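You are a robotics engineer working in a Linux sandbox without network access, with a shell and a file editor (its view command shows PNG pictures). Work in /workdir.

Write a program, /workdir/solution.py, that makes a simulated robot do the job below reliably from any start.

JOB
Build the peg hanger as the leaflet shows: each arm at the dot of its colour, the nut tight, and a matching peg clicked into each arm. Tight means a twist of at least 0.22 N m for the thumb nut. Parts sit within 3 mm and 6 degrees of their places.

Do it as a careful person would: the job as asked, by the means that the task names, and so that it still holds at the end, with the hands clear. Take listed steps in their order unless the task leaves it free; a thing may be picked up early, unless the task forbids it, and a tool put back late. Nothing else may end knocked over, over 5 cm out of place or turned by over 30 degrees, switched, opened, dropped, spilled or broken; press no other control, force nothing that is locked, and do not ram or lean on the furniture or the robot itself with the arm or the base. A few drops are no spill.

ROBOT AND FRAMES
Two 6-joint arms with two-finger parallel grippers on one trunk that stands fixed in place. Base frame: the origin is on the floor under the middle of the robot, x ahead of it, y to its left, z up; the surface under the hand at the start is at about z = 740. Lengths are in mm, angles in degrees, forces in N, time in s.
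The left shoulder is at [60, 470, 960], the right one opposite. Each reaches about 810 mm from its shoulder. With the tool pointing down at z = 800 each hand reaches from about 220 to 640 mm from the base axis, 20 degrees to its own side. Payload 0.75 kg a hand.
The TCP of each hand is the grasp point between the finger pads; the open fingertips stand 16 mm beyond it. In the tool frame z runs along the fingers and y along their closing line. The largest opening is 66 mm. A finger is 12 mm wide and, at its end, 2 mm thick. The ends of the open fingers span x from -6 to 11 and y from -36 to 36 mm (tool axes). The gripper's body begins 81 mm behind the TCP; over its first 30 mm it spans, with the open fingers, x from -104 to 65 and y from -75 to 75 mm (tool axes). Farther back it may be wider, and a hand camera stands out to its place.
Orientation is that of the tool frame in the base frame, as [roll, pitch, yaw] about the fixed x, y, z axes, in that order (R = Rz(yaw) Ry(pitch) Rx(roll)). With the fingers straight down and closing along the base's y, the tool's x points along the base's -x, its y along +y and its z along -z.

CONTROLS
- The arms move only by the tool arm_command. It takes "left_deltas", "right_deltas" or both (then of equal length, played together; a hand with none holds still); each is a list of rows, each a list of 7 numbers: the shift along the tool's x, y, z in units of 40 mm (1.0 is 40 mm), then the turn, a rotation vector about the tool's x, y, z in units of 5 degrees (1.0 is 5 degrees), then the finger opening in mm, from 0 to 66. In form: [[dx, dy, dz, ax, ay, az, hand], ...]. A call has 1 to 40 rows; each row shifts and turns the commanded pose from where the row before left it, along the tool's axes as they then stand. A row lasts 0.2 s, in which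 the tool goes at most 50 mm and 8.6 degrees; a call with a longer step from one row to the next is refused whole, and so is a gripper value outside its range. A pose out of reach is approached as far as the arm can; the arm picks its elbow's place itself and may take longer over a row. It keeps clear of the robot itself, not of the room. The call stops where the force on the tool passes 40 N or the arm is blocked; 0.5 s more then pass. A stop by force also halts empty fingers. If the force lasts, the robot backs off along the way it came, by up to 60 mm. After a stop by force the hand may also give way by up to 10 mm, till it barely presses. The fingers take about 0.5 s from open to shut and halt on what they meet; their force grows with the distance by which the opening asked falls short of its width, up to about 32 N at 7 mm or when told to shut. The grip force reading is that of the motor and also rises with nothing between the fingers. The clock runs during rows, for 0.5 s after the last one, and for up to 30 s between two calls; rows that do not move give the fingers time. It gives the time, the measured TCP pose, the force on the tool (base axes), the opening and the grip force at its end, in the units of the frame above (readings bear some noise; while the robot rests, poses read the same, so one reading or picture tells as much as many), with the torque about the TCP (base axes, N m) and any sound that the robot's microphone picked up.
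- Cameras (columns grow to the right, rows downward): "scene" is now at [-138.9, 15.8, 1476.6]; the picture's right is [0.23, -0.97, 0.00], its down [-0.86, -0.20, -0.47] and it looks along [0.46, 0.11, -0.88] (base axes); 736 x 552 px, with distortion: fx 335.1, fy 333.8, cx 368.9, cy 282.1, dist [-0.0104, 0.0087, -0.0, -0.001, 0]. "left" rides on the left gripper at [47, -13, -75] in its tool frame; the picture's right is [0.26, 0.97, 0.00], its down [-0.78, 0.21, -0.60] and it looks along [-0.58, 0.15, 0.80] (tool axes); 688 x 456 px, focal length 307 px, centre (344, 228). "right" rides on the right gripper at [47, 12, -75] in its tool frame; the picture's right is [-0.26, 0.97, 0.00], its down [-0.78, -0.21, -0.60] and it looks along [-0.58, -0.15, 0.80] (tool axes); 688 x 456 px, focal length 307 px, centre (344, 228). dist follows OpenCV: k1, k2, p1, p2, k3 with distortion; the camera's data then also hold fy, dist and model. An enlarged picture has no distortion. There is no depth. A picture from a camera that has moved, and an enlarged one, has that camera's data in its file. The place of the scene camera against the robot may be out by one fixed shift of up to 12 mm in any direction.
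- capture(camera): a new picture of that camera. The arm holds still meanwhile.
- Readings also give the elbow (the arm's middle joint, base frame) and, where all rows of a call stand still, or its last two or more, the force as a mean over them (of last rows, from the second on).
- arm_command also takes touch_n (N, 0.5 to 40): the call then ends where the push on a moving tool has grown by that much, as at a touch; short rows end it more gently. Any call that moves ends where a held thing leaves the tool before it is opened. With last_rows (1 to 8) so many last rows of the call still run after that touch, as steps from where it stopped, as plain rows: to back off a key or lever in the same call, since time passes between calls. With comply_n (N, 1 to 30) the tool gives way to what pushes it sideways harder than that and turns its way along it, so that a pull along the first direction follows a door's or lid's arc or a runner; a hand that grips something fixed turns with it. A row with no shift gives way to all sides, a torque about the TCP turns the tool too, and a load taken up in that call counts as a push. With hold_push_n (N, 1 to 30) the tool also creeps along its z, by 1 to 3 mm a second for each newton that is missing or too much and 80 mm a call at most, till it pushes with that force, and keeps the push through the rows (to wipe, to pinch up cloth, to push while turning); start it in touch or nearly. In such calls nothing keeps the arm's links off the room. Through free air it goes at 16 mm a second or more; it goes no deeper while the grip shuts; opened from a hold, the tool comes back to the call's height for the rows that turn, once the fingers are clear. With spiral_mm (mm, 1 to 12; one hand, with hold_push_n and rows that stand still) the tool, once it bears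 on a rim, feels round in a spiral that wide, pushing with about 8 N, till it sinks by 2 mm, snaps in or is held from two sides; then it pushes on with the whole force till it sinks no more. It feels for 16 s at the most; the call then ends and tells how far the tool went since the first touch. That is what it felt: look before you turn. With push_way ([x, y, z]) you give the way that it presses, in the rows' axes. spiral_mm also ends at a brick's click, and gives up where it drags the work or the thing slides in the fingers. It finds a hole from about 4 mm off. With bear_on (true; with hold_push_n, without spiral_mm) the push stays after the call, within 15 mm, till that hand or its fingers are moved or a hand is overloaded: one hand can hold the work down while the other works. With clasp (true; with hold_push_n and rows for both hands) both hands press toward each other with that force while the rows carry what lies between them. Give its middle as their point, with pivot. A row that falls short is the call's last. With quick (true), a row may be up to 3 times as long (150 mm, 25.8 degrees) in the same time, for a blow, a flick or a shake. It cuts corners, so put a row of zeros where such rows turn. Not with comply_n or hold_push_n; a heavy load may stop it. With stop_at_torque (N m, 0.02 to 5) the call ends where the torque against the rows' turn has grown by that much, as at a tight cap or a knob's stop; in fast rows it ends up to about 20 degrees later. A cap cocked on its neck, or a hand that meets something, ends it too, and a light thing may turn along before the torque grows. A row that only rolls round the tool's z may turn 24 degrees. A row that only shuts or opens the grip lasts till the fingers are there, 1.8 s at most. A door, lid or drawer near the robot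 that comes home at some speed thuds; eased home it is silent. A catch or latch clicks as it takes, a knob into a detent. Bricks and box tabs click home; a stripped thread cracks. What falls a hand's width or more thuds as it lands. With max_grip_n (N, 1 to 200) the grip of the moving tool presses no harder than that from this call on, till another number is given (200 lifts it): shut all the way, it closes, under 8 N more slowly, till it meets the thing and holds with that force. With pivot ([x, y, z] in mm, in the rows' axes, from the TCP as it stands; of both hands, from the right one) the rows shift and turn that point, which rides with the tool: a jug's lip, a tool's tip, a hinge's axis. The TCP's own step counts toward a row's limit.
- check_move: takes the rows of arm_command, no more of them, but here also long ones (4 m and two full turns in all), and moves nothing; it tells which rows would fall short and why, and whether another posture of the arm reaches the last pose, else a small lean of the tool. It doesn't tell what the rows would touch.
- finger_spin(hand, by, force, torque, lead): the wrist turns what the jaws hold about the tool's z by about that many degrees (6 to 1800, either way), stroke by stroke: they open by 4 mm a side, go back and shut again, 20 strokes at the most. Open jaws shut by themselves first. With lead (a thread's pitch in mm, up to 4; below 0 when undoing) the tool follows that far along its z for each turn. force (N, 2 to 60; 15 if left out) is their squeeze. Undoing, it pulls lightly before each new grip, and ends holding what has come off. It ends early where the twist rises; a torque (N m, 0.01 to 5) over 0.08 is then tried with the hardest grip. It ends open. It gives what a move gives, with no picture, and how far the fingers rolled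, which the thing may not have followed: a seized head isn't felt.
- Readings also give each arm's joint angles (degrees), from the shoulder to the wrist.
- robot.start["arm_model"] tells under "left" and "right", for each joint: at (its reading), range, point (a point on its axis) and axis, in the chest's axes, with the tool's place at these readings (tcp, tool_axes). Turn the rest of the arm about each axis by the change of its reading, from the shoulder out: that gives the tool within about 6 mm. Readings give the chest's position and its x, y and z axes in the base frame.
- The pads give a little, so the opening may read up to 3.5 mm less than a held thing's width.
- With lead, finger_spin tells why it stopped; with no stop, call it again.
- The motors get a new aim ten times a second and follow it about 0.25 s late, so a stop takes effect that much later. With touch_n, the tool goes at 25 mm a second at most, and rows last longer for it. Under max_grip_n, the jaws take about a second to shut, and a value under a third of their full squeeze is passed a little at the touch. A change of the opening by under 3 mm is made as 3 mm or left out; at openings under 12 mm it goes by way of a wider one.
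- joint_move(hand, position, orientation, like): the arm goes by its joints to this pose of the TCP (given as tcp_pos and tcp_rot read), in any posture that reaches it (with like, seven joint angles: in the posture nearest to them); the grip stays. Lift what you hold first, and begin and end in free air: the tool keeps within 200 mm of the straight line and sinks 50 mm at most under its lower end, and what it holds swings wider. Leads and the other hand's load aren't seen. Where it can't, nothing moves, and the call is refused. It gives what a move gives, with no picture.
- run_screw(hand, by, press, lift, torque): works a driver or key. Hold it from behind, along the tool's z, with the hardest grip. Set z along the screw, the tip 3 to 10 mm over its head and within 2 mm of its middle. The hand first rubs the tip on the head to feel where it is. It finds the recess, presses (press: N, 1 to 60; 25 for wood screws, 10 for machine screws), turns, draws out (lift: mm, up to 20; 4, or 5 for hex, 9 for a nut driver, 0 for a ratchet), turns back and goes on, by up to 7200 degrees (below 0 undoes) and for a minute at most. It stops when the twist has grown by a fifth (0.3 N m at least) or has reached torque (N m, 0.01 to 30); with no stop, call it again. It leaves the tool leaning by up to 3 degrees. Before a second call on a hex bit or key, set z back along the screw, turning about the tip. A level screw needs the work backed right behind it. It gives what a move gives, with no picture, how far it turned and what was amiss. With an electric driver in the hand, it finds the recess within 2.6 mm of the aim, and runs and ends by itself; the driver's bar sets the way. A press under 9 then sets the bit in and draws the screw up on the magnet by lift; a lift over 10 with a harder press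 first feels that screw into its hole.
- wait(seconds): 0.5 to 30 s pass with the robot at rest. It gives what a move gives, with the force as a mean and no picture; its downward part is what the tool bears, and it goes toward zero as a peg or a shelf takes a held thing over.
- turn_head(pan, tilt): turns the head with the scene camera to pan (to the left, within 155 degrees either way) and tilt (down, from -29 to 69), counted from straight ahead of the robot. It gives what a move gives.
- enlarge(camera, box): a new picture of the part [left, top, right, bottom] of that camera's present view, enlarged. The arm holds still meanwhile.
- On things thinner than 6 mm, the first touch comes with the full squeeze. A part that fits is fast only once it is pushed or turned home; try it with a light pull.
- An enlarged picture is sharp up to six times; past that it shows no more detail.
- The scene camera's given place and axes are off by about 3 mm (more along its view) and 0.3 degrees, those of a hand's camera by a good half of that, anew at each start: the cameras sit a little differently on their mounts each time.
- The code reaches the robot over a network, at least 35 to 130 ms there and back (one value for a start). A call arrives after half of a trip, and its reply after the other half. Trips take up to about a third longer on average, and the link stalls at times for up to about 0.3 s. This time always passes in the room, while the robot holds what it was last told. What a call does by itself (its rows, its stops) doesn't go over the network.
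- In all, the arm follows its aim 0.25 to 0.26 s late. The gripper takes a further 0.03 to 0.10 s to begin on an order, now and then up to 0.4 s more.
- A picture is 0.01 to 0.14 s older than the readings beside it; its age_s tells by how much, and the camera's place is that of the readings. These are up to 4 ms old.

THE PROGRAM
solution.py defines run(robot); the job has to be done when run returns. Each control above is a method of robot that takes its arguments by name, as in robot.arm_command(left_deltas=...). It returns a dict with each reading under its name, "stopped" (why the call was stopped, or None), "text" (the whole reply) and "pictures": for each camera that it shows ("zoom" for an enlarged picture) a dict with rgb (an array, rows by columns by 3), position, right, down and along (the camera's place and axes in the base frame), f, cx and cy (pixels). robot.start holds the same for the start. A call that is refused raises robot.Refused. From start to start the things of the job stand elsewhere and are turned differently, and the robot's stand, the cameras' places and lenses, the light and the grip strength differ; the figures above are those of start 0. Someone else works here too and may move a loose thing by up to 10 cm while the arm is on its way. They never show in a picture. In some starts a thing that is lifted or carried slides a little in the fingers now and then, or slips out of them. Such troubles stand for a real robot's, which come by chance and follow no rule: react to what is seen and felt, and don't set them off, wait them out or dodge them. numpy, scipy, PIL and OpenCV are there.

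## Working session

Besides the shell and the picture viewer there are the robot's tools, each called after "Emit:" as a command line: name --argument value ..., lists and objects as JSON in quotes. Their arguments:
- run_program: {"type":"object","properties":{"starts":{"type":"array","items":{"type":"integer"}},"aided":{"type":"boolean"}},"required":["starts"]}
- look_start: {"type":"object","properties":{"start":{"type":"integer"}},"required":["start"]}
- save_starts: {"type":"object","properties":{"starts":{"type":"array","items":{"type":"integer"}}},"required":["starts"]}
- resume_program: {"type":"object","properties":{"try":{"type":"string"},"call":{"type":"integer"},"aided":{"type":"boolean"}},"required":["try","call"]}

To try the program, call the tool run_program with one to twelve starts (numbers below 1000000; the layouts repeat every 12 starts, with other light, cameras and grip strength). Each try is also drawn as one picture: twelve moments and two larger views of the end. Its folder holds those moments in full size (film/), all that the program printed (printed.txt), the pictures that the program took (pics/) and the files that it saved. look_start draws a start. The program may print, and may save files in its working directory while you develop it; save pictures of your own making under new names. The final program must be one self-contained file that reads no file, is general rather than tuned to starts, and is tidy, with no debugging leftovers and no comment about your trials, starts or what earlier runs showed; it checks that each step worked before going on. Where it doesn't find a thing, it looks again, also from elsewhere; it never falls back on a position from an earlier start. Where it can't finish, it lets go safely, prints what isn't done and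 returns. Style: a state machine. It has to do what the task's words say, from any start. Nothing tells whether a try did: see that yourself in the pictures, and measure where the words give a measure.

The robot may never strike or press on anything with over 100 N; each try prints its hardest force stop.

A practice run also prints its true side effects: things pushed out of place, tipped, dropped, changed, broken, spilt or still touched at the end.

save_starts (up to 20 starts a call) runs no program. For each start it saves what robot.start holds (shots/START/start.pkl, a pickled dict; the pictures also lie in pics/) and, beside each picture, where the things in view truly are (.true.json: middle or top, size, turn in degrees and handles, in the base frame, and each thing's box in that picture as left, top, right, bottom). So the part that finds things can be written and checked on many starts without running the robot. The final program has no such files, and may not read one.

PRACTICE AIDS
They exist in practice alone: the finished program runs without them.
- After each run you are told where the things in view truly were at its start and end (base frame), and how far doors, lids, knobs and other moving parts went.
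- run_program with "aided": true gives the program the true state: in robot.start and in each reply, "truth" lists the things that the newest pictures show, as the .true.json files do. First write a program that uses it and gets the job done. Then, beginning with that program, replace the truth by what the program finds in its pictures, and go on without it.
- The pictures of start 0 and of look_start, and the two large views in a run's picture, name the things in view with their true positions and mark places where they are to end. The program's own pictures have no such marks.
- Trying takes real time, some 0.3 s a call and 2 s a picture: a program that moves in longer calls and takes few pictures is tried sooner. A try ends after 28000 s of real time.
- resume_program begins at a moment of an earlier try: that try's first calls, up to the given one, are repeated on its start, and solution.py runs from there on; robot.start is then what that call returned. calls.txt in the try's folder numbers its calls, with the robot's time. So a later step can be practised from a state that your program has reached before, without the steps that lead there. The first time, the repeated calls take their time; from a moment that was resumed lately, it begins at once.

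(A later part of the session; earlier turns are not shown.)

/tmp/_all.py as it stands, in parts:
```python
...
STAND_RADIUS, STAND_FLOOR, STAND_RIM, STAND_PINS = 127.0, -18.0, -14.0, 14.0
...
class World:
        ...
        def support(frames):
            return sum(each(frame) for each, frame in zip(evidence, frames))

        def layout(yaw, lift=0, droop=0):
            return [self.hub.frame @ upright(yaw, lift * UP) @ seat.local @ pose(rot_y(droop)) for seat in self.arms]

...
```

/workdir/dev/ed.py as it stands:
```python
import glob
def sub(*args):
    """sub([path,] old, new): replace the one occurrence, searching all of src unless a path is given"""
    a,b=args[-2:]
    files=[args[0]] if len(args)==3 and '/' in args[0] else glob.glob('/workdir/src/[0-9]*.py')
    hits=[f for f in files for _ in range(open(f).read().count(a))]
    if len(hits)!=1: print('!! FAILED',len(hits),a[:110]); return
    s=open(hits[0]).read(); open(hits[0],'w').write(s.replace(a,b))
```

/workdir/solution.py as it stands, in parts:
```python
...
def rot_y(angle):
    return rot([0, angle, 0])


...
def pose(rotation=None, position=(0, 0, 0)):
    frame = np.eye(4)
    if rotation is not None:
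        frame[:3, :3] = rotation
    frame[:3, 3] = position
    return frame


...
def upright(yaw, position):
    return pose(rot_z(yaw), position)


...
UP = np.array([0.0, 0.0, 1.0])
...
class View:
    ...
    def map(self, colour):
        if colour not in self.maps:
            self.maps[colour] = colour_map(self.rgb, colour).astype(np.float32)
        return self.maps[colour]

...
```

```bash
cd /workdir && cat src/25_room.py && cat src/35_finding.py | sed -n 1,140p && grep -n "class Seat" -A75 src/*.py | sed 's/^[^ ]*-[0-9]*-//' | head -120
```

```text
# ---------------------------------------------------------------- obstacles

class Room:
    """Height maps, in millimetre cells, of some (shape, pose) pairs on the table, each grown by a margin."""

    CORNER, SIZE = np.array([100.0, -800.0]), np.array([1000, 1600])
    MARGINS = (1, 4, 14)

    def __init__(self, items):
        bodies = sorted((apply(frame, solid.corners) for shape, frame in items for solid in shape.solids),
                        key=lambda corners: corners[:, 2].max())
        self.maps = [np.full(self.SIZE, TABLE + margin, np.float32) for margin in self.MARGINS]
        for corners in bodies:
            outline = cv2.convexHull(((corners[:, :2] - self.CORNER)[:, ::-1] * 16).round().astype(np.int32))
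            for heights, margin in zip(self.maps, self.MARGINS):
                top = float(corners[:, 2].max() + margin)
                cv2.fillConvexPoly(heights, outline, top, shift=4)
                cv2.polylines(heights, [outline], True, top, 2 * margin - 1, shift=4)

    def height(self, points, level=0):
        cells = np.clip((points[..., :2] - self.CORNER + 0.5).astype(int), 0, self.SIZE - 1)
        return self.maps[level][cells[..., 0], cells[..., 1]]

    def clearance(self, points, level):
        """The least height of each set of points above the map of that level."""
        return (points[..., 2] - self.height(points, level)).min(-1)

    def hand_clearance(self, gripper, tools, opening):
        """The same for a gripper at work: its fingertips may come closer to things than the rest of it."""
        points = apply_all(np.reshape(tools, (-1, 4, 4)), gripper.cloud(opening))
        return np.minimum(self.clearance(points[:, :gripper.tips], 0), self.clearance(points[:, gripper.tips:], 1))


# ---------------------------------------------------------------- finding things in the scene camera's pictures

def plan_view(view, height, xs, ys, step):
    """The picture as seen from straight above at some height, and the point of each of its cells."""
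    x, y = np.meshgrid(np.arange(*xs, step), np.arange(*ys, step), indexing="ij")
    points = np.stack([x, y, np.full_like(x, height)], -1)
    return cv2.cvtColor(sample(view.rgb, view.pixels(points)), cv2.COLOR_RGB2HSV), points


def find_stand(view):
    """The middle of the wooden ring that holds the hub."""
    hsv, points = plan_view(view, HUB_TOP + STAND_RIM, (200, 900), (-500, 500), 4.0)
    wood = (np.abs(hsv[..., 0] - 36) < 18) & (hsv[..., 1] > 0.22)
    radius = np.hypot(*np.mgrid[-38:39, -38:39]) * 4
    pattern = 1.0 * (np.abs(radius - 91) < 31) - (np.abs(radius - 142) < 8) - 2 * (radius < 38)
    score = cv2.filter2D(wood.astype(np.float32), -1, pattern)
    return points[np.unravel_index(score.argmax(), score.shape)]


def find_hub(view):
    """The hub's pose from its ring of dots, and the colour of each slot; None if the dots do not show."""
    colours, dots = [], []
    for colour in COLOURS:
        _, _, stats, centres = cv2.connectedComponentsWithStats((view.map(colour) > 0.5).astype(np.uint8))
        for stat, dot in zip(stats[1:], view.on_plane(centres[1:], HUB_TOP)):
            if 35 < stat[cv2.CC_STAT_AREA] / view.scale(dot) ** 2 / -unit(dot - view.eye)[2] < 100:
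                colours.append(colour)
                dots.append(dot)
    if len(dots) < 6:
        return None

    def gaps(frame):
        return np.linalg.norm(apply(frame, circle(DOT_CIRCLE, 0, count=8))[:, None] - dots, axis=2)

    frames = [upright((bearing(a - b) + 22.5) % 45 - 22.5, (a + b) / 2) for a, b in itertools.combinations(dots, 2)]
    frame = min(frames, key=lambda frame: np.minimum(gaps(frame).min(1), 4).sum())
    seen = [colours[row.argmin()] if row.min() < 4 else None for row in gaps(frame)]
    seen = [colour or seen[k - 4] for k, colour in enumerate(seen)]
    return (frame, seen) if all(seen.count(colour) == 2 for colour in COLOURS) else None


def find_leaflet(view, hub, blockers):
    """The leaflet as a wall that leans back from the near edge of the bright sheet behind the stand."""
    hsv, points = plan_view(view, TABLE, (hub[0, 3] + 60, hub[0, 3] + 400), (-520, 520), 4.0)
    hidden = covered(view, points.reshape(-1, 3), blockers).reshape(points.shape[:2])
    sheet = (hsv[..., 2] > 1.2 * np.percentile(hsv[..., 2], 35)) & (hsv[..., 1] < 0.2) & ~hidden
    sheet = cv2.morphologyEx(sheet.astype(np.uint8), cv2.MORPH_OPEN, np.ones((2, 4))) > 0
    columns = np.flatnonzero(sheet.any(0))
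    if len(columns) < 20:
        return None
    edge = points[sheet[:, columns].argmax(0), columns]

    def foot_at(yaw):
        depths = edge @ rot_z(yaw)[:, 0]
        depth = np.percentile(depths, 8)
        return (np.abs(depths - depth) < 4).sum(), yaw, depth

    _, yaw, depth = max(map(foot_at, range(-30, 31)))
    across = np.percentile(edge @ rot_z(yaw)[:, 1], [1, 99])
    steps = [box((18 * k, 220), across, (0, 40 * k + 40)) for k in range(8)]
    return Shape(steps), upright(yaw, rot_z(yaw) @ (depth - 3, 0, TABLE))


def blobs(view, colour, known):
    """The pixels of each patch of a colour that lies outside a mask of known things, nearest first."""
    mask = ((view.map(colour) > 0.5) & (known == 0)).astype(np.uint8)
    mask = cv2.morphologyEx(mask, cv2.MORPH_OPEN, np.ones((2, 2)))
    count, labels, stats, centres = cv2.connectedComponentsWithStats(cv2.dilate(mask, np.ones((7, 5))))
    for label in range(1, count):
        if stats[label, cv2.CC_STAT_AREA] > 60:
            pixels = np.argwhere((labels == label) & (mask > 0))[:, ::-1].astype(float)
            if 110 < len(pixels) / view.scale(view.on_plane(centres[label], TABLE)) ** 2 < 5000:
                yield pixels


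def guesses(view, part, pixels, ground):
    """The poses in which a part could make a patch, the usual ones first."""
    floor = ground(view, pixels.mean(0))
    spots = view.on_plane(pixels, floor + 8)
    middle = spots.mean(0)
    yaw = bearing(np.linalg.svd(spots[:, :2] - middle[:2], full_matrices=False)[2][0])
    if isinstance(part, Peg):
        yield [raised(upright(turn, view.on_plane(pixels.mean(0), RACK_TOP + 30)), -30) for turn in (0, 90)]
        yield [part.laid(rest, yaw + turn, middle, floor) for rest in part.rests[1:] for turn in (0, 180)]
    elif isinstance(part, Arm):
        for rests in (part.rests[:1], part.rests[1:]):
            yield [part.laid(rest, yaw + turn, middle, floor) for rest in rests for turn in (0, 180)]
    else:
        yaws = (0, 15, 30) if isinstance(part, Nut) else (0,)
        yield [part.laid(part.rests[0], turn, middle, floor) for turn in yaws]


def level_with(view, part, frame, like):
    """The part moved along the line of sight to the height that it has in another pose."""
    middle = apply(frame, part.shape.middle)
    return shifted(frame, view.on_plane(view.pixels(middle), apply(like, part.shape.middle)[2]) - middle)


def explain(view, candidates, pixels, ground, blockers, favour):
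    """The one of the candidate parts that makes a patch, or None. The usual poses score `favour` more."""
    best, best_score = None, 0.5
    rounds = [guesses(view, part, pixels, ground) for part in candidates]
    for frames in itertools.zip_longest(*rounds, fillvalue=[]):
        for part, guess in [(part, guess) for part, some in zip(candidates, frames) for guess in some]:
            start = level_with(view, part, slide_search(view, part.shape, guess, 28, blockers)[0], guess)
            slack = 0.3 if part.settled(guess) else 4
            fit = fit_shape([(view, blockers)], part.shape, start, part.loosely(start, (9, 9, 5, slack, slack, 12)),
                            (4, 2, 1.5))
            mask = cv2.dilate(paint(view, [(part.shape, fit.frame)]), np.ones((3, 3)))
            score = fit.share * sample(mask, pixels[None]).mean() * min(1, fit.count / 30)
            score *= part.credit(view, fit.frame, blockers)
            if score > best_score:
                best, best_score = type(part)(part.colour, level_with(view, part, fit.frame, guess)), score
        best_score += favour * (best is not None)
        if best_score > 0.9:
            break
    return best


def find_parts(view, ground, blockers, known, favour):
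    """The parts in a picture that are not among the known ones."""
    mask = cv2.dilate(paint(view, known), np.ones((5, 5)))
    patches = [(colour, pixels) for colour in COLOURS + ("teal", "dark") for pixels in blobs(view, colour, mask)]
    found = []
    for colour, pixels in sorted(patches, key=lambda patch: -patch[1][:, 1].max()):
        spot = view.on_plane(pixels.mean(0), TABLE)
        if 200 < spot[0] < 920 and abs(spot[1]) < 640 and view.inside(pixels).all():
            candidates = [kind(colour) for kind in {"teal": [Nut], "dark": [Disc]}.get(colour, [Arm, Peg])]
            part = explain(view, candidates, pixels, ground, blockers + [other.item for other in found], favour)
            found += [part] if part else []
    return found
src/50_planning.py:188:class Seat:
    """A place for one part on the hub or on a seated arm, filled in a step of the leaflet.

    `entry` is how far above its place the part starts to go in; `bite` further down it is surely in.
    `slack` is how far beside its place the cameras may show a part that is in.
    """

    def __init__(self, step, kind, colour, base, local, entry, bite):
        self.step, self.kind, self.colour, self.name = step, kind, colour, kind(colour).name
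        self.base, self.local, self.entry, self.bite = base, local, entry, bite
        self.slack, self.part, self.done = 4.0 if kind in (Disc, Nut) else 2.5, None, False

    @property
    def host(self):
        return self.base.part if isinstance(self.base, Seat) else self.base

    @property
    def frame(self):
        frame = (self.host or self.base).frame @ self.local
        return upright(heading(frame), frame[:3, 3])

    @property
    def sway(self):
        """The sideways shift that brings a peg's socket to the middle of the play that its arm has."""
        straight = self.base.frame
        return straight[:3, 1] * ((apply(straight, Arm.SOCKET) - self.frame[:3, 3]) @ straight[:3, 1])

    def takes(self, part):
        return isinstance(part, self.kind) and part.colour == self.colour

    def gap(self, part):
        """How far the part's tip is above its place."""
        return apply(part.frame, part.tip)[2] - apply(self.frame, part.tip)[2]

    def offset(self, part):
        """How far the part's tip is beside its place."""
        return norm((apply(part.frame, part.tip) - apply(self.frame, part.tip))[:2])

    def bites(self, part):
        return self.gap(part) < self.entry - self.bite

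    def entered(self, part):
        """Whether the part is going in. The deeper it is, the less it can be anywhere else."""
        return self.bites(part) and self.offset(part) < self.slack + 0.4 * (self.entry - self.bite - self.gap(part))

    def plugged(self, part):
        """Whether a pin is in this socket or a part on the stud. It binds there: a pull would lift the hanger."""
        return self.kind is not Arm and self.bites(part) and self.offset(part) < 7

    def holds(self, part):
        highest = Nut.THREAD + 2.5 if self.kind is Nut else 1.6
        return -2 < self.gap(part) < highest and self.offset(part) < self.slack and lean_of(part.frame) < 5

    def goals(self):
        """The poses in which the part may be let go, and what each costs."""
        if self.kind is Arm:
            return [self.frame, raised(self.frame, 7.8), raised(self.frame, 7.8) @ pose(rot_y(-4))], [0, 1, 2]
        yaws = np.arange(0, {Peg: 360, Nut: 45, Disc: 15}[self.kind], 7.5)
        frames = [self.frame @ upright(yaw, Nut.THREAD * (self.kind is Nut) * UP) for yaw in yaws]
        return frames, [2.5 * (self.kind is Peg and yaw % 180 > 0) for yaw in yaws]


def seats_on(hub, colours):
    """The seats in the order of the leaflet's steps, within a step the farthest first."""
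    slots = [upright(45 * k, rot_z(45 * k) @ SLOT) for k in range(8)]
    arms = [Seat(2 if colour in ("green", "red") else 3, Arm, colour, hub, slot, -SLOT[2], 3)
            for slot, colour in zip(slots, colours)]
    pegs = [Seat(arm.step + 4, Peg, arm.colour, arm, pose(None, Arm.SOCKET), Peg.PIN, 2) for arm in arms]
    disc = Seat(4, Disc, "dark", hub, np.eye(4), STUD_TOP, 3)
    nut = Seat(5, Nut, "teal", disc, pose(None, Disc.HEIGHT * UP), STUD_TOP - Disc.HEIGHT, 3)
    return sorted(arms + [disc, nut] + pegs, key=lambda seat: (seat.step, -seat.frame[0, 3]))
```

```bash
cd /workdir/dev && cat > z26.py <<'EOF'
from ed import sub
sub("self.slack, self.part, self.done = 4.0 if kind in (Disc, Nut) else 2.5, None, False",
    "self.slack, self.part, self.done = 5.5 if kind in (Disc, Nut) else 2.5, None, False")
sub('''        def layout(yaw, lift=0, droop=0):
            return [self.hub.frame @ upright(yaw, lift * UP) @ seat.local @ pose(rot_y(droop)) for seat in self.arms]

        frames = max((layout(yaw, STAND_PINS, droop) for yaw in range(-22, 23) for droop in (0, 8)), key=support)
        if support(frames) <= 1.3 * max(0, *(support(layout(yaw)) for yaw in (-2, 0, 2))):
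            return False
        for seat, frame in zip(self.arms, frames):
''', '''        def layout(base, yaw, lift=0, droop=0):
            return [base.frame @ upright(yaw, lift * UP) @ seat.local @ pose(rot_y(droop)) for seat in self.arms]

        seated = [layout(base, yaw) for base in (self.stand, self.hub) for yaw in (-2, 0, 2)]
        lifted = [layout(self.stand, yaw, STAND_PINS, droop) for yaw in range(-22, 23) for droop in (0, 8)]
        frames = max(lifted, key=support)
        if support(frames) <= 1.3 * max(0, *map(support, seated)):
            return False
        self.hub.frame = self.stand.frame
        for seat, frame in zip(self.arms, frames):
''')
EOF
python3 z26.py && cd .. && cat src/[0-9]*.py > solution.py && awk 'length>120' solution.py && python3 -m py_compile solution.py && cp -r src src_v8 && wc -l solution.py && cat dev/mk.sh && cat dev/sum.sh && cat dev/trace.py | head -80
```

```text
2330 solution.py
#!/bin/sh
# usage: mk.sh [extra files in dev/]  -> development solution.py with the recorder
cd /workdir; (cat src/[0-9]*.py; for f in "$@"; do cat dev/$f; done; cat dev/rec.py) > solution.py; python3 -m py_compile solution.py
#!/bin/sh
# usage: sum.sh RUN -> one line per part and every setback
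for d in /workdir/runs/$1*; do echo "## $d"; grep -E "DROP|== (take|screw|tighten|search|finish)|inspected|Setback|feel|Not done|built|Traceback|Error|No .* is in sight|Could not|real time" $d/trace.txt | sed -E 's/ +/ /g; s/\[ /[/g; s/ turn .*//; s/inspected True [a-z]+ [a-z]+/ ->/; s/feel .*/feel/' | awk '{ if ($0 ~ / -> |feel/) { sub(/^\[[^]]*\]/,""); printf "%s", $0 } else printf "\n%s", $0 } END {print ""}' | sed -E 's/== take //; s/ az/ /g' | cut -c1-190; done

# ---- development tracing and snapshots
import io as _io, base64 as _b64, zlib as _zlib, pickle as _pickle, os as _os
VERBOSE = 1
def _wrap(cls, name, after):
    old = getattr(cls, name)
    def new(self, *a, **k):
        before = self.angles.copy() if cls is Hand else None
        out = old(self, *a, **k); after(self, out, before, *a, **k); return out
    new.__name__ = name; setattr(cls, name, new)
def _nudged(H, out, before, goal, point, touching=False):
    if VERBOSE: note('   nudge' + '!' * touching, -H.miss(goal, point), 'dq', H.angles - before, 'way', H.way.round().astype(int), 'bias', H.bias, 'Fz', H.force[2], H.reply.get('heard') or '')
_wrap(Hand, 'nudge', _nudged)
_wrap(Hand, 'follow', lambda H, out, b, path, rest=0: VERBOSE and note('   follow', len(path), -H.miss(H.links.forward(path[-1]), PINCH), 'bias', H.bias))
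_wrap(Hand, 'press', lambda H, out, b, goal, point, force: note('   press', force, -H.miss(goal, point), 'dQ', H.angles - b, 'B', H.bias, H.force, H.width, H.reply.get('heard') or '', 'SHORT' * ('out of reach' in H.reply['text'])))
_wrap(Hand, 'move', lambda H, out, b, aims, *a, **k: len(aims) == 1 and H.width > 30 and H.opening == 0 and H.load is None and note('   turn', H.width, H.moment[2], H.reply.get('heard') or ''))
_wrap(Hand, 'feel', lambda H, out, b, force: note('   feel', H.miss(H.links.forward(b), H.tip) * -1, str(H.reply['stopped'])[30:90], _sound(H)))
def _sound(H): return H.reply.get('heard') or ''
_wrap(Hand, 'set_fingers', lambda H, out, b, opening, **k: note('   fingers', opening, H.width, H.miss(H.links.forward(b), PINCH) * -1, H.reply.get('heard') or '', H.moment[2]))
_fit_shape = fit_shape
QUIET = [0]
_realign = World.realign
def realign(self):
    QUIET[0] = 1; before = [s.frame for s in self.seats if s.kind is Peg]; _realign(self); QUIET[0] = 0
    note('   realigned', np.array([norm((s.frame - b)[:2, 3]) for s, b in zip([s for s in self.seats if s.kind is Peg], before)]), 'sway', np.array([s.sway @ s.base.frame[:3, 1] for s in sorted([s for s in self.seats if s.kind is Peg], key=lambda s: round(heading(s.base.local)) % 360)]), 'hub', self.hub.frame[:2, 3], heading(self.hub.frame))
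World.realign = realign
def fit_shape(sights, shape, start, spread, reaches=(3.0, 1.5, 0.8, 0.5)):
    f = _fit_shape(sights, shape, start, spread, reaches)
    if len(reaches) > 3 and not QUIET[0]:
        note('   fit', '+'.join(v.camera[0] for v, _ in sights), shape.colour or 'hub', len(shape.corners), f.share, f.count, twist(inverse(start) @ f.frame), *(['sd', np.sqrt(np.diag(f.covariance))] if f.count and VERBOSE > 1 else []))
        for v, bl in sights:
            pts = [px for _, px, *_r in visible_outlines(v, shape, f.frame, bl)]
            LOG.append(dict(kind='fit', call=v.call, at=len(REC.calls) - 1, cam=v.frame, colour=shape.colour, n=len(shape.corners), prior=start, frame=f.frame, share=f.share, pixels=np.vstack(pts + [np.zeros((0, 2))]).astype(np.float32)))
    return f
_view = Eyes.view
def _viewed(self, camera, picture):
    v = _view(self, camera, picture); v.call = len(REC.calls) - 1; return v
Eyes.view = _viewed
def _located(W, out, b, hand, seat):
    F = inverse(seat.frame) @ hand.load.frame
    note('   located tip', apply(F, hand.load.tip) - hand.load.tip, 'turn', unrot(F[:3, :3]), *(['sway', seat.sway @ seat.base.frame[:3, 1]] if seat.kind is Peg else []))
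_wrap(World, 'locate', _located)
_wrap(World, 'inspect', lambda W, out, b, seat: note('   inspected', out, seat.name, 'gap', seat.gap(seat.part), 'off', seat.offset(seat.part), 'turn', unrot((inverse(seat.frame) @ seat.part.frame)[:3, :3])))
def _desc(h):
    T = h.tool; q = h.hand.links.solve(T)
    return '%s(%d,%d az%d t%d%s b%d)' % (h.hand.side[0].upper(), h.grip.point[0], h.grip.point[2], bearing(T[:3, 2]), angle_between(T[:3, 2], -UP), '^' if T[2, 0] > 0.01 else '', q[2] - 11.2) + (" skew%d" % norm(unrot(h.approach.frame[:3, :3] @ h.grip.frame[:3, :3].T)) if h.approach is not h.grip else "")
_KINDS = (Arm, Peg, Disc, Nut)
class _P(_pickle.Pickler):
    def persistent_id(s, o):
        if o is REC: return ('robot',)
        if o is REC.Refused: return ('refused',)
        if isinstance(o, type) and globals().get(o.__name__) is o and o.__module__ == __name__: return ('cls', o.__name__)
        if isinstance(o, Gripper): return ('gripper', 'right' if o.palm.solids[0].corners[:, 1].mean() > 0 else 'left')
        if isinstance(o, Grip):
            for k in _KINDS:
                for i, g in enumerate(k.grips):
                    if g is o: return ('grip', k.__name__, i)
        if isinstance(o, Shape):
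            for (k, c), sh in Part.shapes.items():
                if sh is o: return ('shape', k.__name__, c)
        if isinstance(o, np.ndarray) and o.size > 100000: return ('none',)
class _U(_pickle.Unpickler):
    def persistent_load(s, p):
        g = globals()
        if p[0] == 'robot': return REC
        if p[0] == 'refused': return REC.Refused
        if p[0] == 'cls': return g[p[1]]
        if p[0] == 'gripper': return Gripper(p[1])
        if p[0] == 'grip': return g[p[1]].grips[p[2]]
        if p[0] == 'shape': return g[p[1]](p[2]).shape
def snapshot(job):
    b = _io.BytesIO(); _P(b).dump(job); return _zlib.compress(b.getvalue())
def restore(data):
    return _U(_io.BytesIO(_zlib.decompress(data))).load()
STOP = lambda job, name: False
def _state(name):
    old = getattr(Job, name)
    def new(self):
        if type(REC).__name__ == 'Recorder':
            LOG.append(dict(kind='state', name=name, call=len(REC.calls) - 1, data=snapshot(self)))
```

```bash
cd /workdir/dev && timeout 500 python3 dry.py 0,7 0-1 2>&1 | tail -8; cd .. && cat src/[0-9]*.py | cmp - solution.py && echo same
```

```text
     straighten blue peg [-3.9  3.8 -0. ] R(0,32 az45 t9 b59 w63 c0.0)
layout 7 seed 1 done 18 calls 439 rows 2373 far 0
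     straighten green peg [ 0.1 -5.5 -0. ] L(0,41 az-51 t54 b35 w27 c2.6)
     straighten green peg [ 0.1 -5.5 -0. ] L(0,41 az-51 t54 b35 w27 c2.5)
     straighten green peg [-0.1  5.5 -0. ] R(0,20 az90 t19 b54 w58 c0.6)
     straighten green peg [-0.1  5.5 -0. ] R(0,20 az90 t20 b54 w58 c0.5)
     straighten blue peg [-3.9  3.8 -0. ] R(0,32 az45 t19 b71 w46 c0.0)
     straighten blue peg [-3.9  3.8 -0. ] R(0,32 az45 t19 b71 w46 c0.0)
same
```

Emit:
run_program --starts '[60,55,71,49]'

```text
start 60: the program ran to its end; ended at 1088 s after 835 calls; force stops 0; side effects: none; picture: runs/044_start60/film.png
truly, at the start (base frame, mm): hanger arm middle [618.0, 296.0, 749.0], turned 5.0 degrees; hanger arm middle [444.0, 181.0, 749.0], turned 179.0 degrees; hanger arm middle [438.0, 443.0, 749.0], turned 150.0 degrees; hanger arm middle [603.0, 351.0, 749.0], turned -8.0 degrees; hanger arm middle [482.0, 236.0, 749.0], turned 18.0 degrees; hanger arm middle [600.0, 480.0, 749.0], turned 94.0 degrees; hanger arm middle [655.0, 192.0, 749.0], turned -72.0 degrees; hanger arm middle [460.0, 314.0, 749.0], turned -4.0 degrees; clamping disc middle [316.0, -251.0, 744.0], turned -135.0 degrees; swivel peg middle [579.0, -193.0, 785.0], turned -82.0 degrees; swivel peg middle [641.0, -233.0, 785.0], turned -82.0 degrees; swivel peg middle [566.0, -98.0, 785.0], turned -82.0 degrees; swivel peg middle [628.0, -138.0, 785.0], turned -82.0 degrees; swivel peg middle [622.0, -90.0, 785.0], turned -82.0 degrees; swivel peg middle [573.0, -145.0, 785.0], turned -82.0 degrees; swivel peg middle [635.0, -186.0, 785.0], turned -82.0 degrees
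truly, at the end (base frame, mm): hanger arm middle [518.0, -24.0, 828.0], turned -91.0 degrees; hanger arm middle [468.0, 106.0, 828.0], turned 134.0 degrees; hanger arm middle [445.0, 52.0, 828.0], turned 179.0 degrees; hanger arm middle [467.0, -2.0, 828.0], turned -134.0 degrees; hanger arm middle [521.0, 125.0, 828.0], turned 89.0 degrees; hanger arm middle [572.0, -3.0, 828.0], turned -45.0 degrees; hanger arm middle [595.0, 48.0, 828.0], turned -2.0 degrees; hanger arm middle [573.0, 104.0, 828.0], turned 45.0 degrees; clamping disc middle [519.0, 50.0, 837.0], turned -6.0 degrees; swivel peg middle [521.0, 166.0, 863.0], turned 88.0 degrees; swivel peg middle [439.0, 135.0, 863.0], turned -46.0 degrees; swivel peg middle [636.0, 47.0, 863.0], turned -52.0 degrees; swivel peg middle [602.0, 133.0, 863.0], turned 16.0 degrees; swivel peg middle [518.0, -65.0, 863.0], turned -91.0 degrees; swivel peg middle [601.0, -32.0, 863.0], turned -40.0 degrees; swivel peg middle [404.0, 52.0, 863.0], turned 3.0 degrees
Setback: the red peg sits too askew in the left hand
The peg hanger is built.

start 55: the program ran to its end; ended at 715 s after 500 calls; force stops 0; side effects: none; picture: runs/044_start55/film.png
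truly, at the start (base frame, mm): hanger arm middle [578.0, 228.0, 749.0], turned 180.0 degrees; hanger arm middle [394.0, 164.0, 749.0], turned -5.0 degrees; hanger arm middle [401.0, 405.0, 749.0], turned -138.0 degrees; hanger arm middle [623.0, 283.0, 749.0], turned 13.0 degrees; hanger arm middle [443.0, 283.0, 749.0], turned 3.0 degrees; hanger arm middle [587.0, 419.0, 749.0], turned -40.0 degrees; hanger arm middle [723.0, 194.0, 749.0], turned -5.0 degrees; hanger arm middle [444.0, 245.0, 749.0], turned -1.0 degrees; clamping disc middle [295.0, -51.0, 744.0], turned 170.0 degrees; swivel peg middle [489.0, -269.0, 785.0], turned -101.0 degrees; swivel peg middle [535.0, -327.0, 785.0], turned -101.0 degrees; swivel peg middle [508.0, -174.0, 785.0], turned -101.0 degrees; swivel peg middle [554.0, -233.0, 785.0], turned -101.0 degrees; swivel peg middle [563.0, -186.0, 785.0], turned -101.0 degrees; swivel peg middle [499.0, -222.0, 785.0], turned -101.0 degrees; swivel peg middle [544.0, -280.0, 785.0], turned -101.0 degrees
truly, at the end (base frame, mm): hanger arm middle [524.0, 74.0, 828.0], turned 86.0 degrees; hanger arm middle [470.0, 54.0, 828.0], turned 131.0 degrees; hanger arm middle [596.0, -2.0, 828.0], turned -1.0 degrees; hanger arm middle [467.0, -53.0, 828.0], turned -137.0 degrees; hanger arm middle [519.0, -76.0, 828.0], turned -92.0 degrees; hanger arm middle [573.0, -55.0, 828.0], turned -46.0 degrees; hanger arm middle [445.0, 0.0, 828.0], turned 179.0 degrees; hanger arm middle [576.0, 50.0, 828.0], turned 41.0 degrees; clamping disc middle [521.0, -2.0, 837.0], turned -86.0 degrees; swivel peg middle [489.0, -269.0, 785.0], turned -101.0 degrees; swivel peg middle [535.0, -327.0, 785.0], turned -101.0 degrees; swivel peg middle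 [642.0, -3.0, 870.0], turned -51.0 degrees; swivel peg middle [553.0, -233.0, 785.0], turned -101.0 degrees; swivel peg middle [563.0, -186.0, 785.0], turned -101.0 degrees; swivel peg middle [498.0, -222.0, 785.0], turned -101.0 degrees; swivel peg middle [544.0, -280.0, 785.0], turned -101.0 degrees
Setback: the right hand cannot reach that far
Setback: the right hand has no clear way
Setback: the right hand has no clear way
Setback: the right hand has no clear way
Setback: the right hand has no clear way
Setback: the right hand has no clear way
Setback: the right hand has no clear way
Setback: the right hand has no clear way
Could not clear the hands: the right hand has no clear way
Not done: green peg (step 6), red peg (step 6), red peg (step 6), green peg (step 6), blue peg (step 7), yellow peg (step 7), yellow peg (step 7), blue peg (step 7)

start 71: the program ran to its end; ended at 1214 s after 1043 calls; force stops 1, the hardest at 40 N; side effects: none; picture: runs/044_start71/film.png
truly, at the start (base frame, mm): hanger arm middle [602.0, 273.0, 749.0], turned -118.0 degrees; hanger arm middle [399.0, 115.0, 749.0], turned -179.0 degrees; hanger arm middle [409.0, 417.0, 749.0], turned -169.0 degrees; hanger arm middle [674.0, 272.0, 749.0], turned -105.0 degrees; hanger arm middle [461.0, 311.0, 749.0], turned -23.0 degrees; hanger arm middle [632.0, 434.0, 749.0], turned -22.0 degrees; hanger arm middle [649.0, 162.0, 749.0], turned 36.0 degrees; hanger arm middle [449.0, 216.0, 749.0], turned 118.0 degrees; clamping disc middle [379.0, -182.0, 744.0], turned 129.0 degrees; swivel peg middle [570.0, -276.0, 785.0], turned -118.0 degrees; swivel peg middle [597.0, -345.0, 785.0], turned -118.0 degrees; swivel peg middle [615.0, -191.0,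 785.0], turned -118.0 degrees; swivel peg middle [642.0, -260.0, 785.0], turned -118.0 degrees; swivel peg middle [664.0, -217.0, 785.0], turned -118.0 degrees; swivel peg middle [592.0, -234.0, 785.0], turned -118.0 degrees; swivel peg middle [620.0, -302.0, 785.0], turned -118.0 degrees
truly, at the end (base frame, mm): hanger arm middle [572.0, -74.0, 828.0], turned -89.0 degrees; hanger arm middle [517.0, 52.0, 828.0], turned 136.0 degrees; hanger arm middle [645.0, 1.0, 828.0], turned 0.0 degrees; hanger arm middle [518.0, -54.0, 828.0], turned -134.0 degrees; hanger arm middle [569.0, 75.0, 828.0], turned 90.0 degrees; hanger arm middle [624.0, -51.0, 828.0], turned -44.0 degrees; hanger arm middle [496.0, -2.0, 828.0], turned -178.0 degrees; hanger arm middle [622.0, 56.0, 828.0], turned 47.0 degrees; clamping disc middle [570.0, 0.0, 837.0], turned 91.0 degrees; swivel peg middle [569.0, 116.0, 863.0], turned 90.0 degrees; swivel peg middle [487.0, 81.0, 863.0], turned -45.0 degrees; swivel peg middle [454.0, -3.0, 863.0], turned -176.0 degrees; swivel peg middle [490.0, -83.0, 863.0], turned -136.0 degrees; swivel peg middle [572.0, -115.0, 863.0], turned -93.0 degrees; swivel peg middle [653.0, -80.0, 863.0], turned -46.0 degrees; swivel peg middle [686.0, 2.0, 863.0], turned -128.0 degrees
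Setback: the green peg is not where it was
Setback: the green peg is not home
Setback: the left hand cannot reach that far
Setback: the left hand was stopped in row 2 (left hand): the force on the tool passed its limit at 40 N (the readings are from after the stop); the commanded pose is now the measured one
The peg hanger is built.

start 49: the program ran to its end; ended at 1035 s after 819 calls; force stops 0; side effects: none; picture: runs/044_start49/film.png
truly, at the start (base frame, mm): hanger arm middle [588.0, 251.0, 749.0], turned 180.0 degrees; hanger arm middle [500.0, 166.0, 749.0], turned 76.0 degrees; hanger arm middle [493.0, 426.0, 749.0], turned -95.0 degrees; hanger arm middle [600.0, 333.0, 749.0], turned 1.0 degrees; hanger arm middle [404.0, 165.0, 749.0], turned 24.0 degrees; hanger arm middle [629.0, 414.0, 749.0], turned -21.0 degrees; hanger arm middle [648.0, 144.0, 749.0], turned -37.0 degrees; hanger arm middle [407.0, 263.0, 749.0], turned 26.0 degrees; clamping disc middle [362.0, -112.0, 744.0], turned 29.0 degrees; swivel peg middle [590.0, -282.0, 785.0], turned -99.0 degrees; swivel peg middle [638.0, -338.0, 785.0], turned -99.0 degrees; swivel peg middle [605.0, -187.0, 785.0], turned -99.0 degrees; swivel peg middle [653.0, -243.0, 785.0], turned -99.0 degrees; swivel peg middle [660.0, -196.0, 785.0], turned -99.0 degrees; swivel peg middle [598.0, -235.0, 785.0], turned -99.0 degrees; swivel peg middle [645.0, -291.0, 785.0], turned -99.0 degrees
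truly, at the end (base frame, mm): hanger arm middle [520.0, 75.0, 828.0], turned 90.0 degrees; hanger arm middle [467.0, 53.0, 828.0], turned 135.0 degrees; hanger arm middle [595.0, 0.0, 828.0], turned -1.0 degrees; hanger arm middle [573.0, 54.0, 828.0], turned 45.0 degrees; hanger arm middle [520.0, -74.0, 828.0], turned -91.0 degrees; hanger arm middle [573.0, -53.0, 828.0], turned -46.0 degrees; hanger arm middle [445.0, 0.0, 828.0], turned -180.0 degrees; hanger arm middle [467.0, -52.0, 828.0], turned -136.0 degrees; clamping disc middle [521.0, 0.0, 837.0], turned 98.0 degrees; swivel peg middle [519.0, -115.0, 863.0], turned -91.0 degrees; swivel peg middle [602.0, -82.0, 863.0], turned -41.0 degrees; swivel peg middle [636.0, -1.0, 863.0], turned -51.0 degrees; swivel peg middle [438.0, -81.0, 863.0], turned 45.0 degrees; swivel peg middle [520.0, 117.0, 863.0], turned 92.0 degrees; swivel peg middle [438.0, 82.0, 863.0], turned -45.0 degrees; swivel peg middle [404.0, 0.0, 863.0], turned -3.0 degrees
The peg hanger is built.
```

```bash
cd /workdir && for d in runs/044*; do echo $d $(ls -l --time-style=full-iso $d | awk '{print $7}' | sort | sed -n '2p;$p' | cut -c1-8); done; ls runs/044_start55; tail -n 42 runs/044_start55/calls.txt | cut -c1-230; nproc; uptime; ps aux --sort=-%cpu | head -5 | cut -c1-150
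```

```text
runs/044_start49 00:00:00 01:09:18
runs/044_start55 00:00:00 00:52:16
runs/044_start60 00:00:00 01:14:40
runs/044_start71 00:00:00 01:19:55
calls.txt
film
film.png
pics
printed.txt
solution.py
459 658.7 s arm_command
460 661.9 s arm_command
461 665.1 s arm_command
462 666.1 s arm_command
463 667.0 s joint_move
464 670.1 s arm_command
465 673.3 s arm_command
466 676.5 s arm_command
467 677.6 s arm_command
468 679.8 s arm_command
469 680.6 s arm_command
470 682.2 s arm_command
471 683.0 s arm_command
472 683.8 s arm_command
473 684.6 s arm_command
474 685.4 s arm_command
475 686.5 s arm_command
476 690.1 s arm_command
477 691.0 s joint_move
478 691.1 s enlarge
479 692.3 s enlarge
480 692.5 s enlarge
481 692.7 s enlarge
482 698.3 s arm_command
483 698.4 s enlarge
484 700.5 s arm_command
485 701.3 s arm_command
486 702.1 s arm_command
487 703.1 s arm_command
488 707.6 s arm_command
489 707.7 s enlarge
490 707.9 s enlarge
491 708.1 s enlarge
492 709.3 s arm_command
493 710.1 s arm_command
494 710.3 s enlarge
495 710.5 s enlarge
496 710.6 s enlarge
497 712.2 s arm_command
498 713.0 s arm_command
499 713.8 s arm_command
500 715.3 s arm_command
2
 02:12:13 up 1 day, 15:31,  0 users,  load average: 0.07, 0.02, 0.00
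USER       PID %CPU %MEM    VSZ   RSS TTY      STAT START   TIME COMMAND
root         1  0.2  0.3  67180 15176 ?        S<Ll  2026   6:45 /process_api --firecracker-init --addr 0.0.0.0:2024 --max-ws-buffer-size 32768 --bloc
root     16789  0.0  0.0      0     0 ?        I    00:58   0:01 [kworker/1:1-cgroup_pidlist_destroy]
root        15  0.0  0.0      0     0 ?        I     2026   0:13 [rcu_preempt]
```

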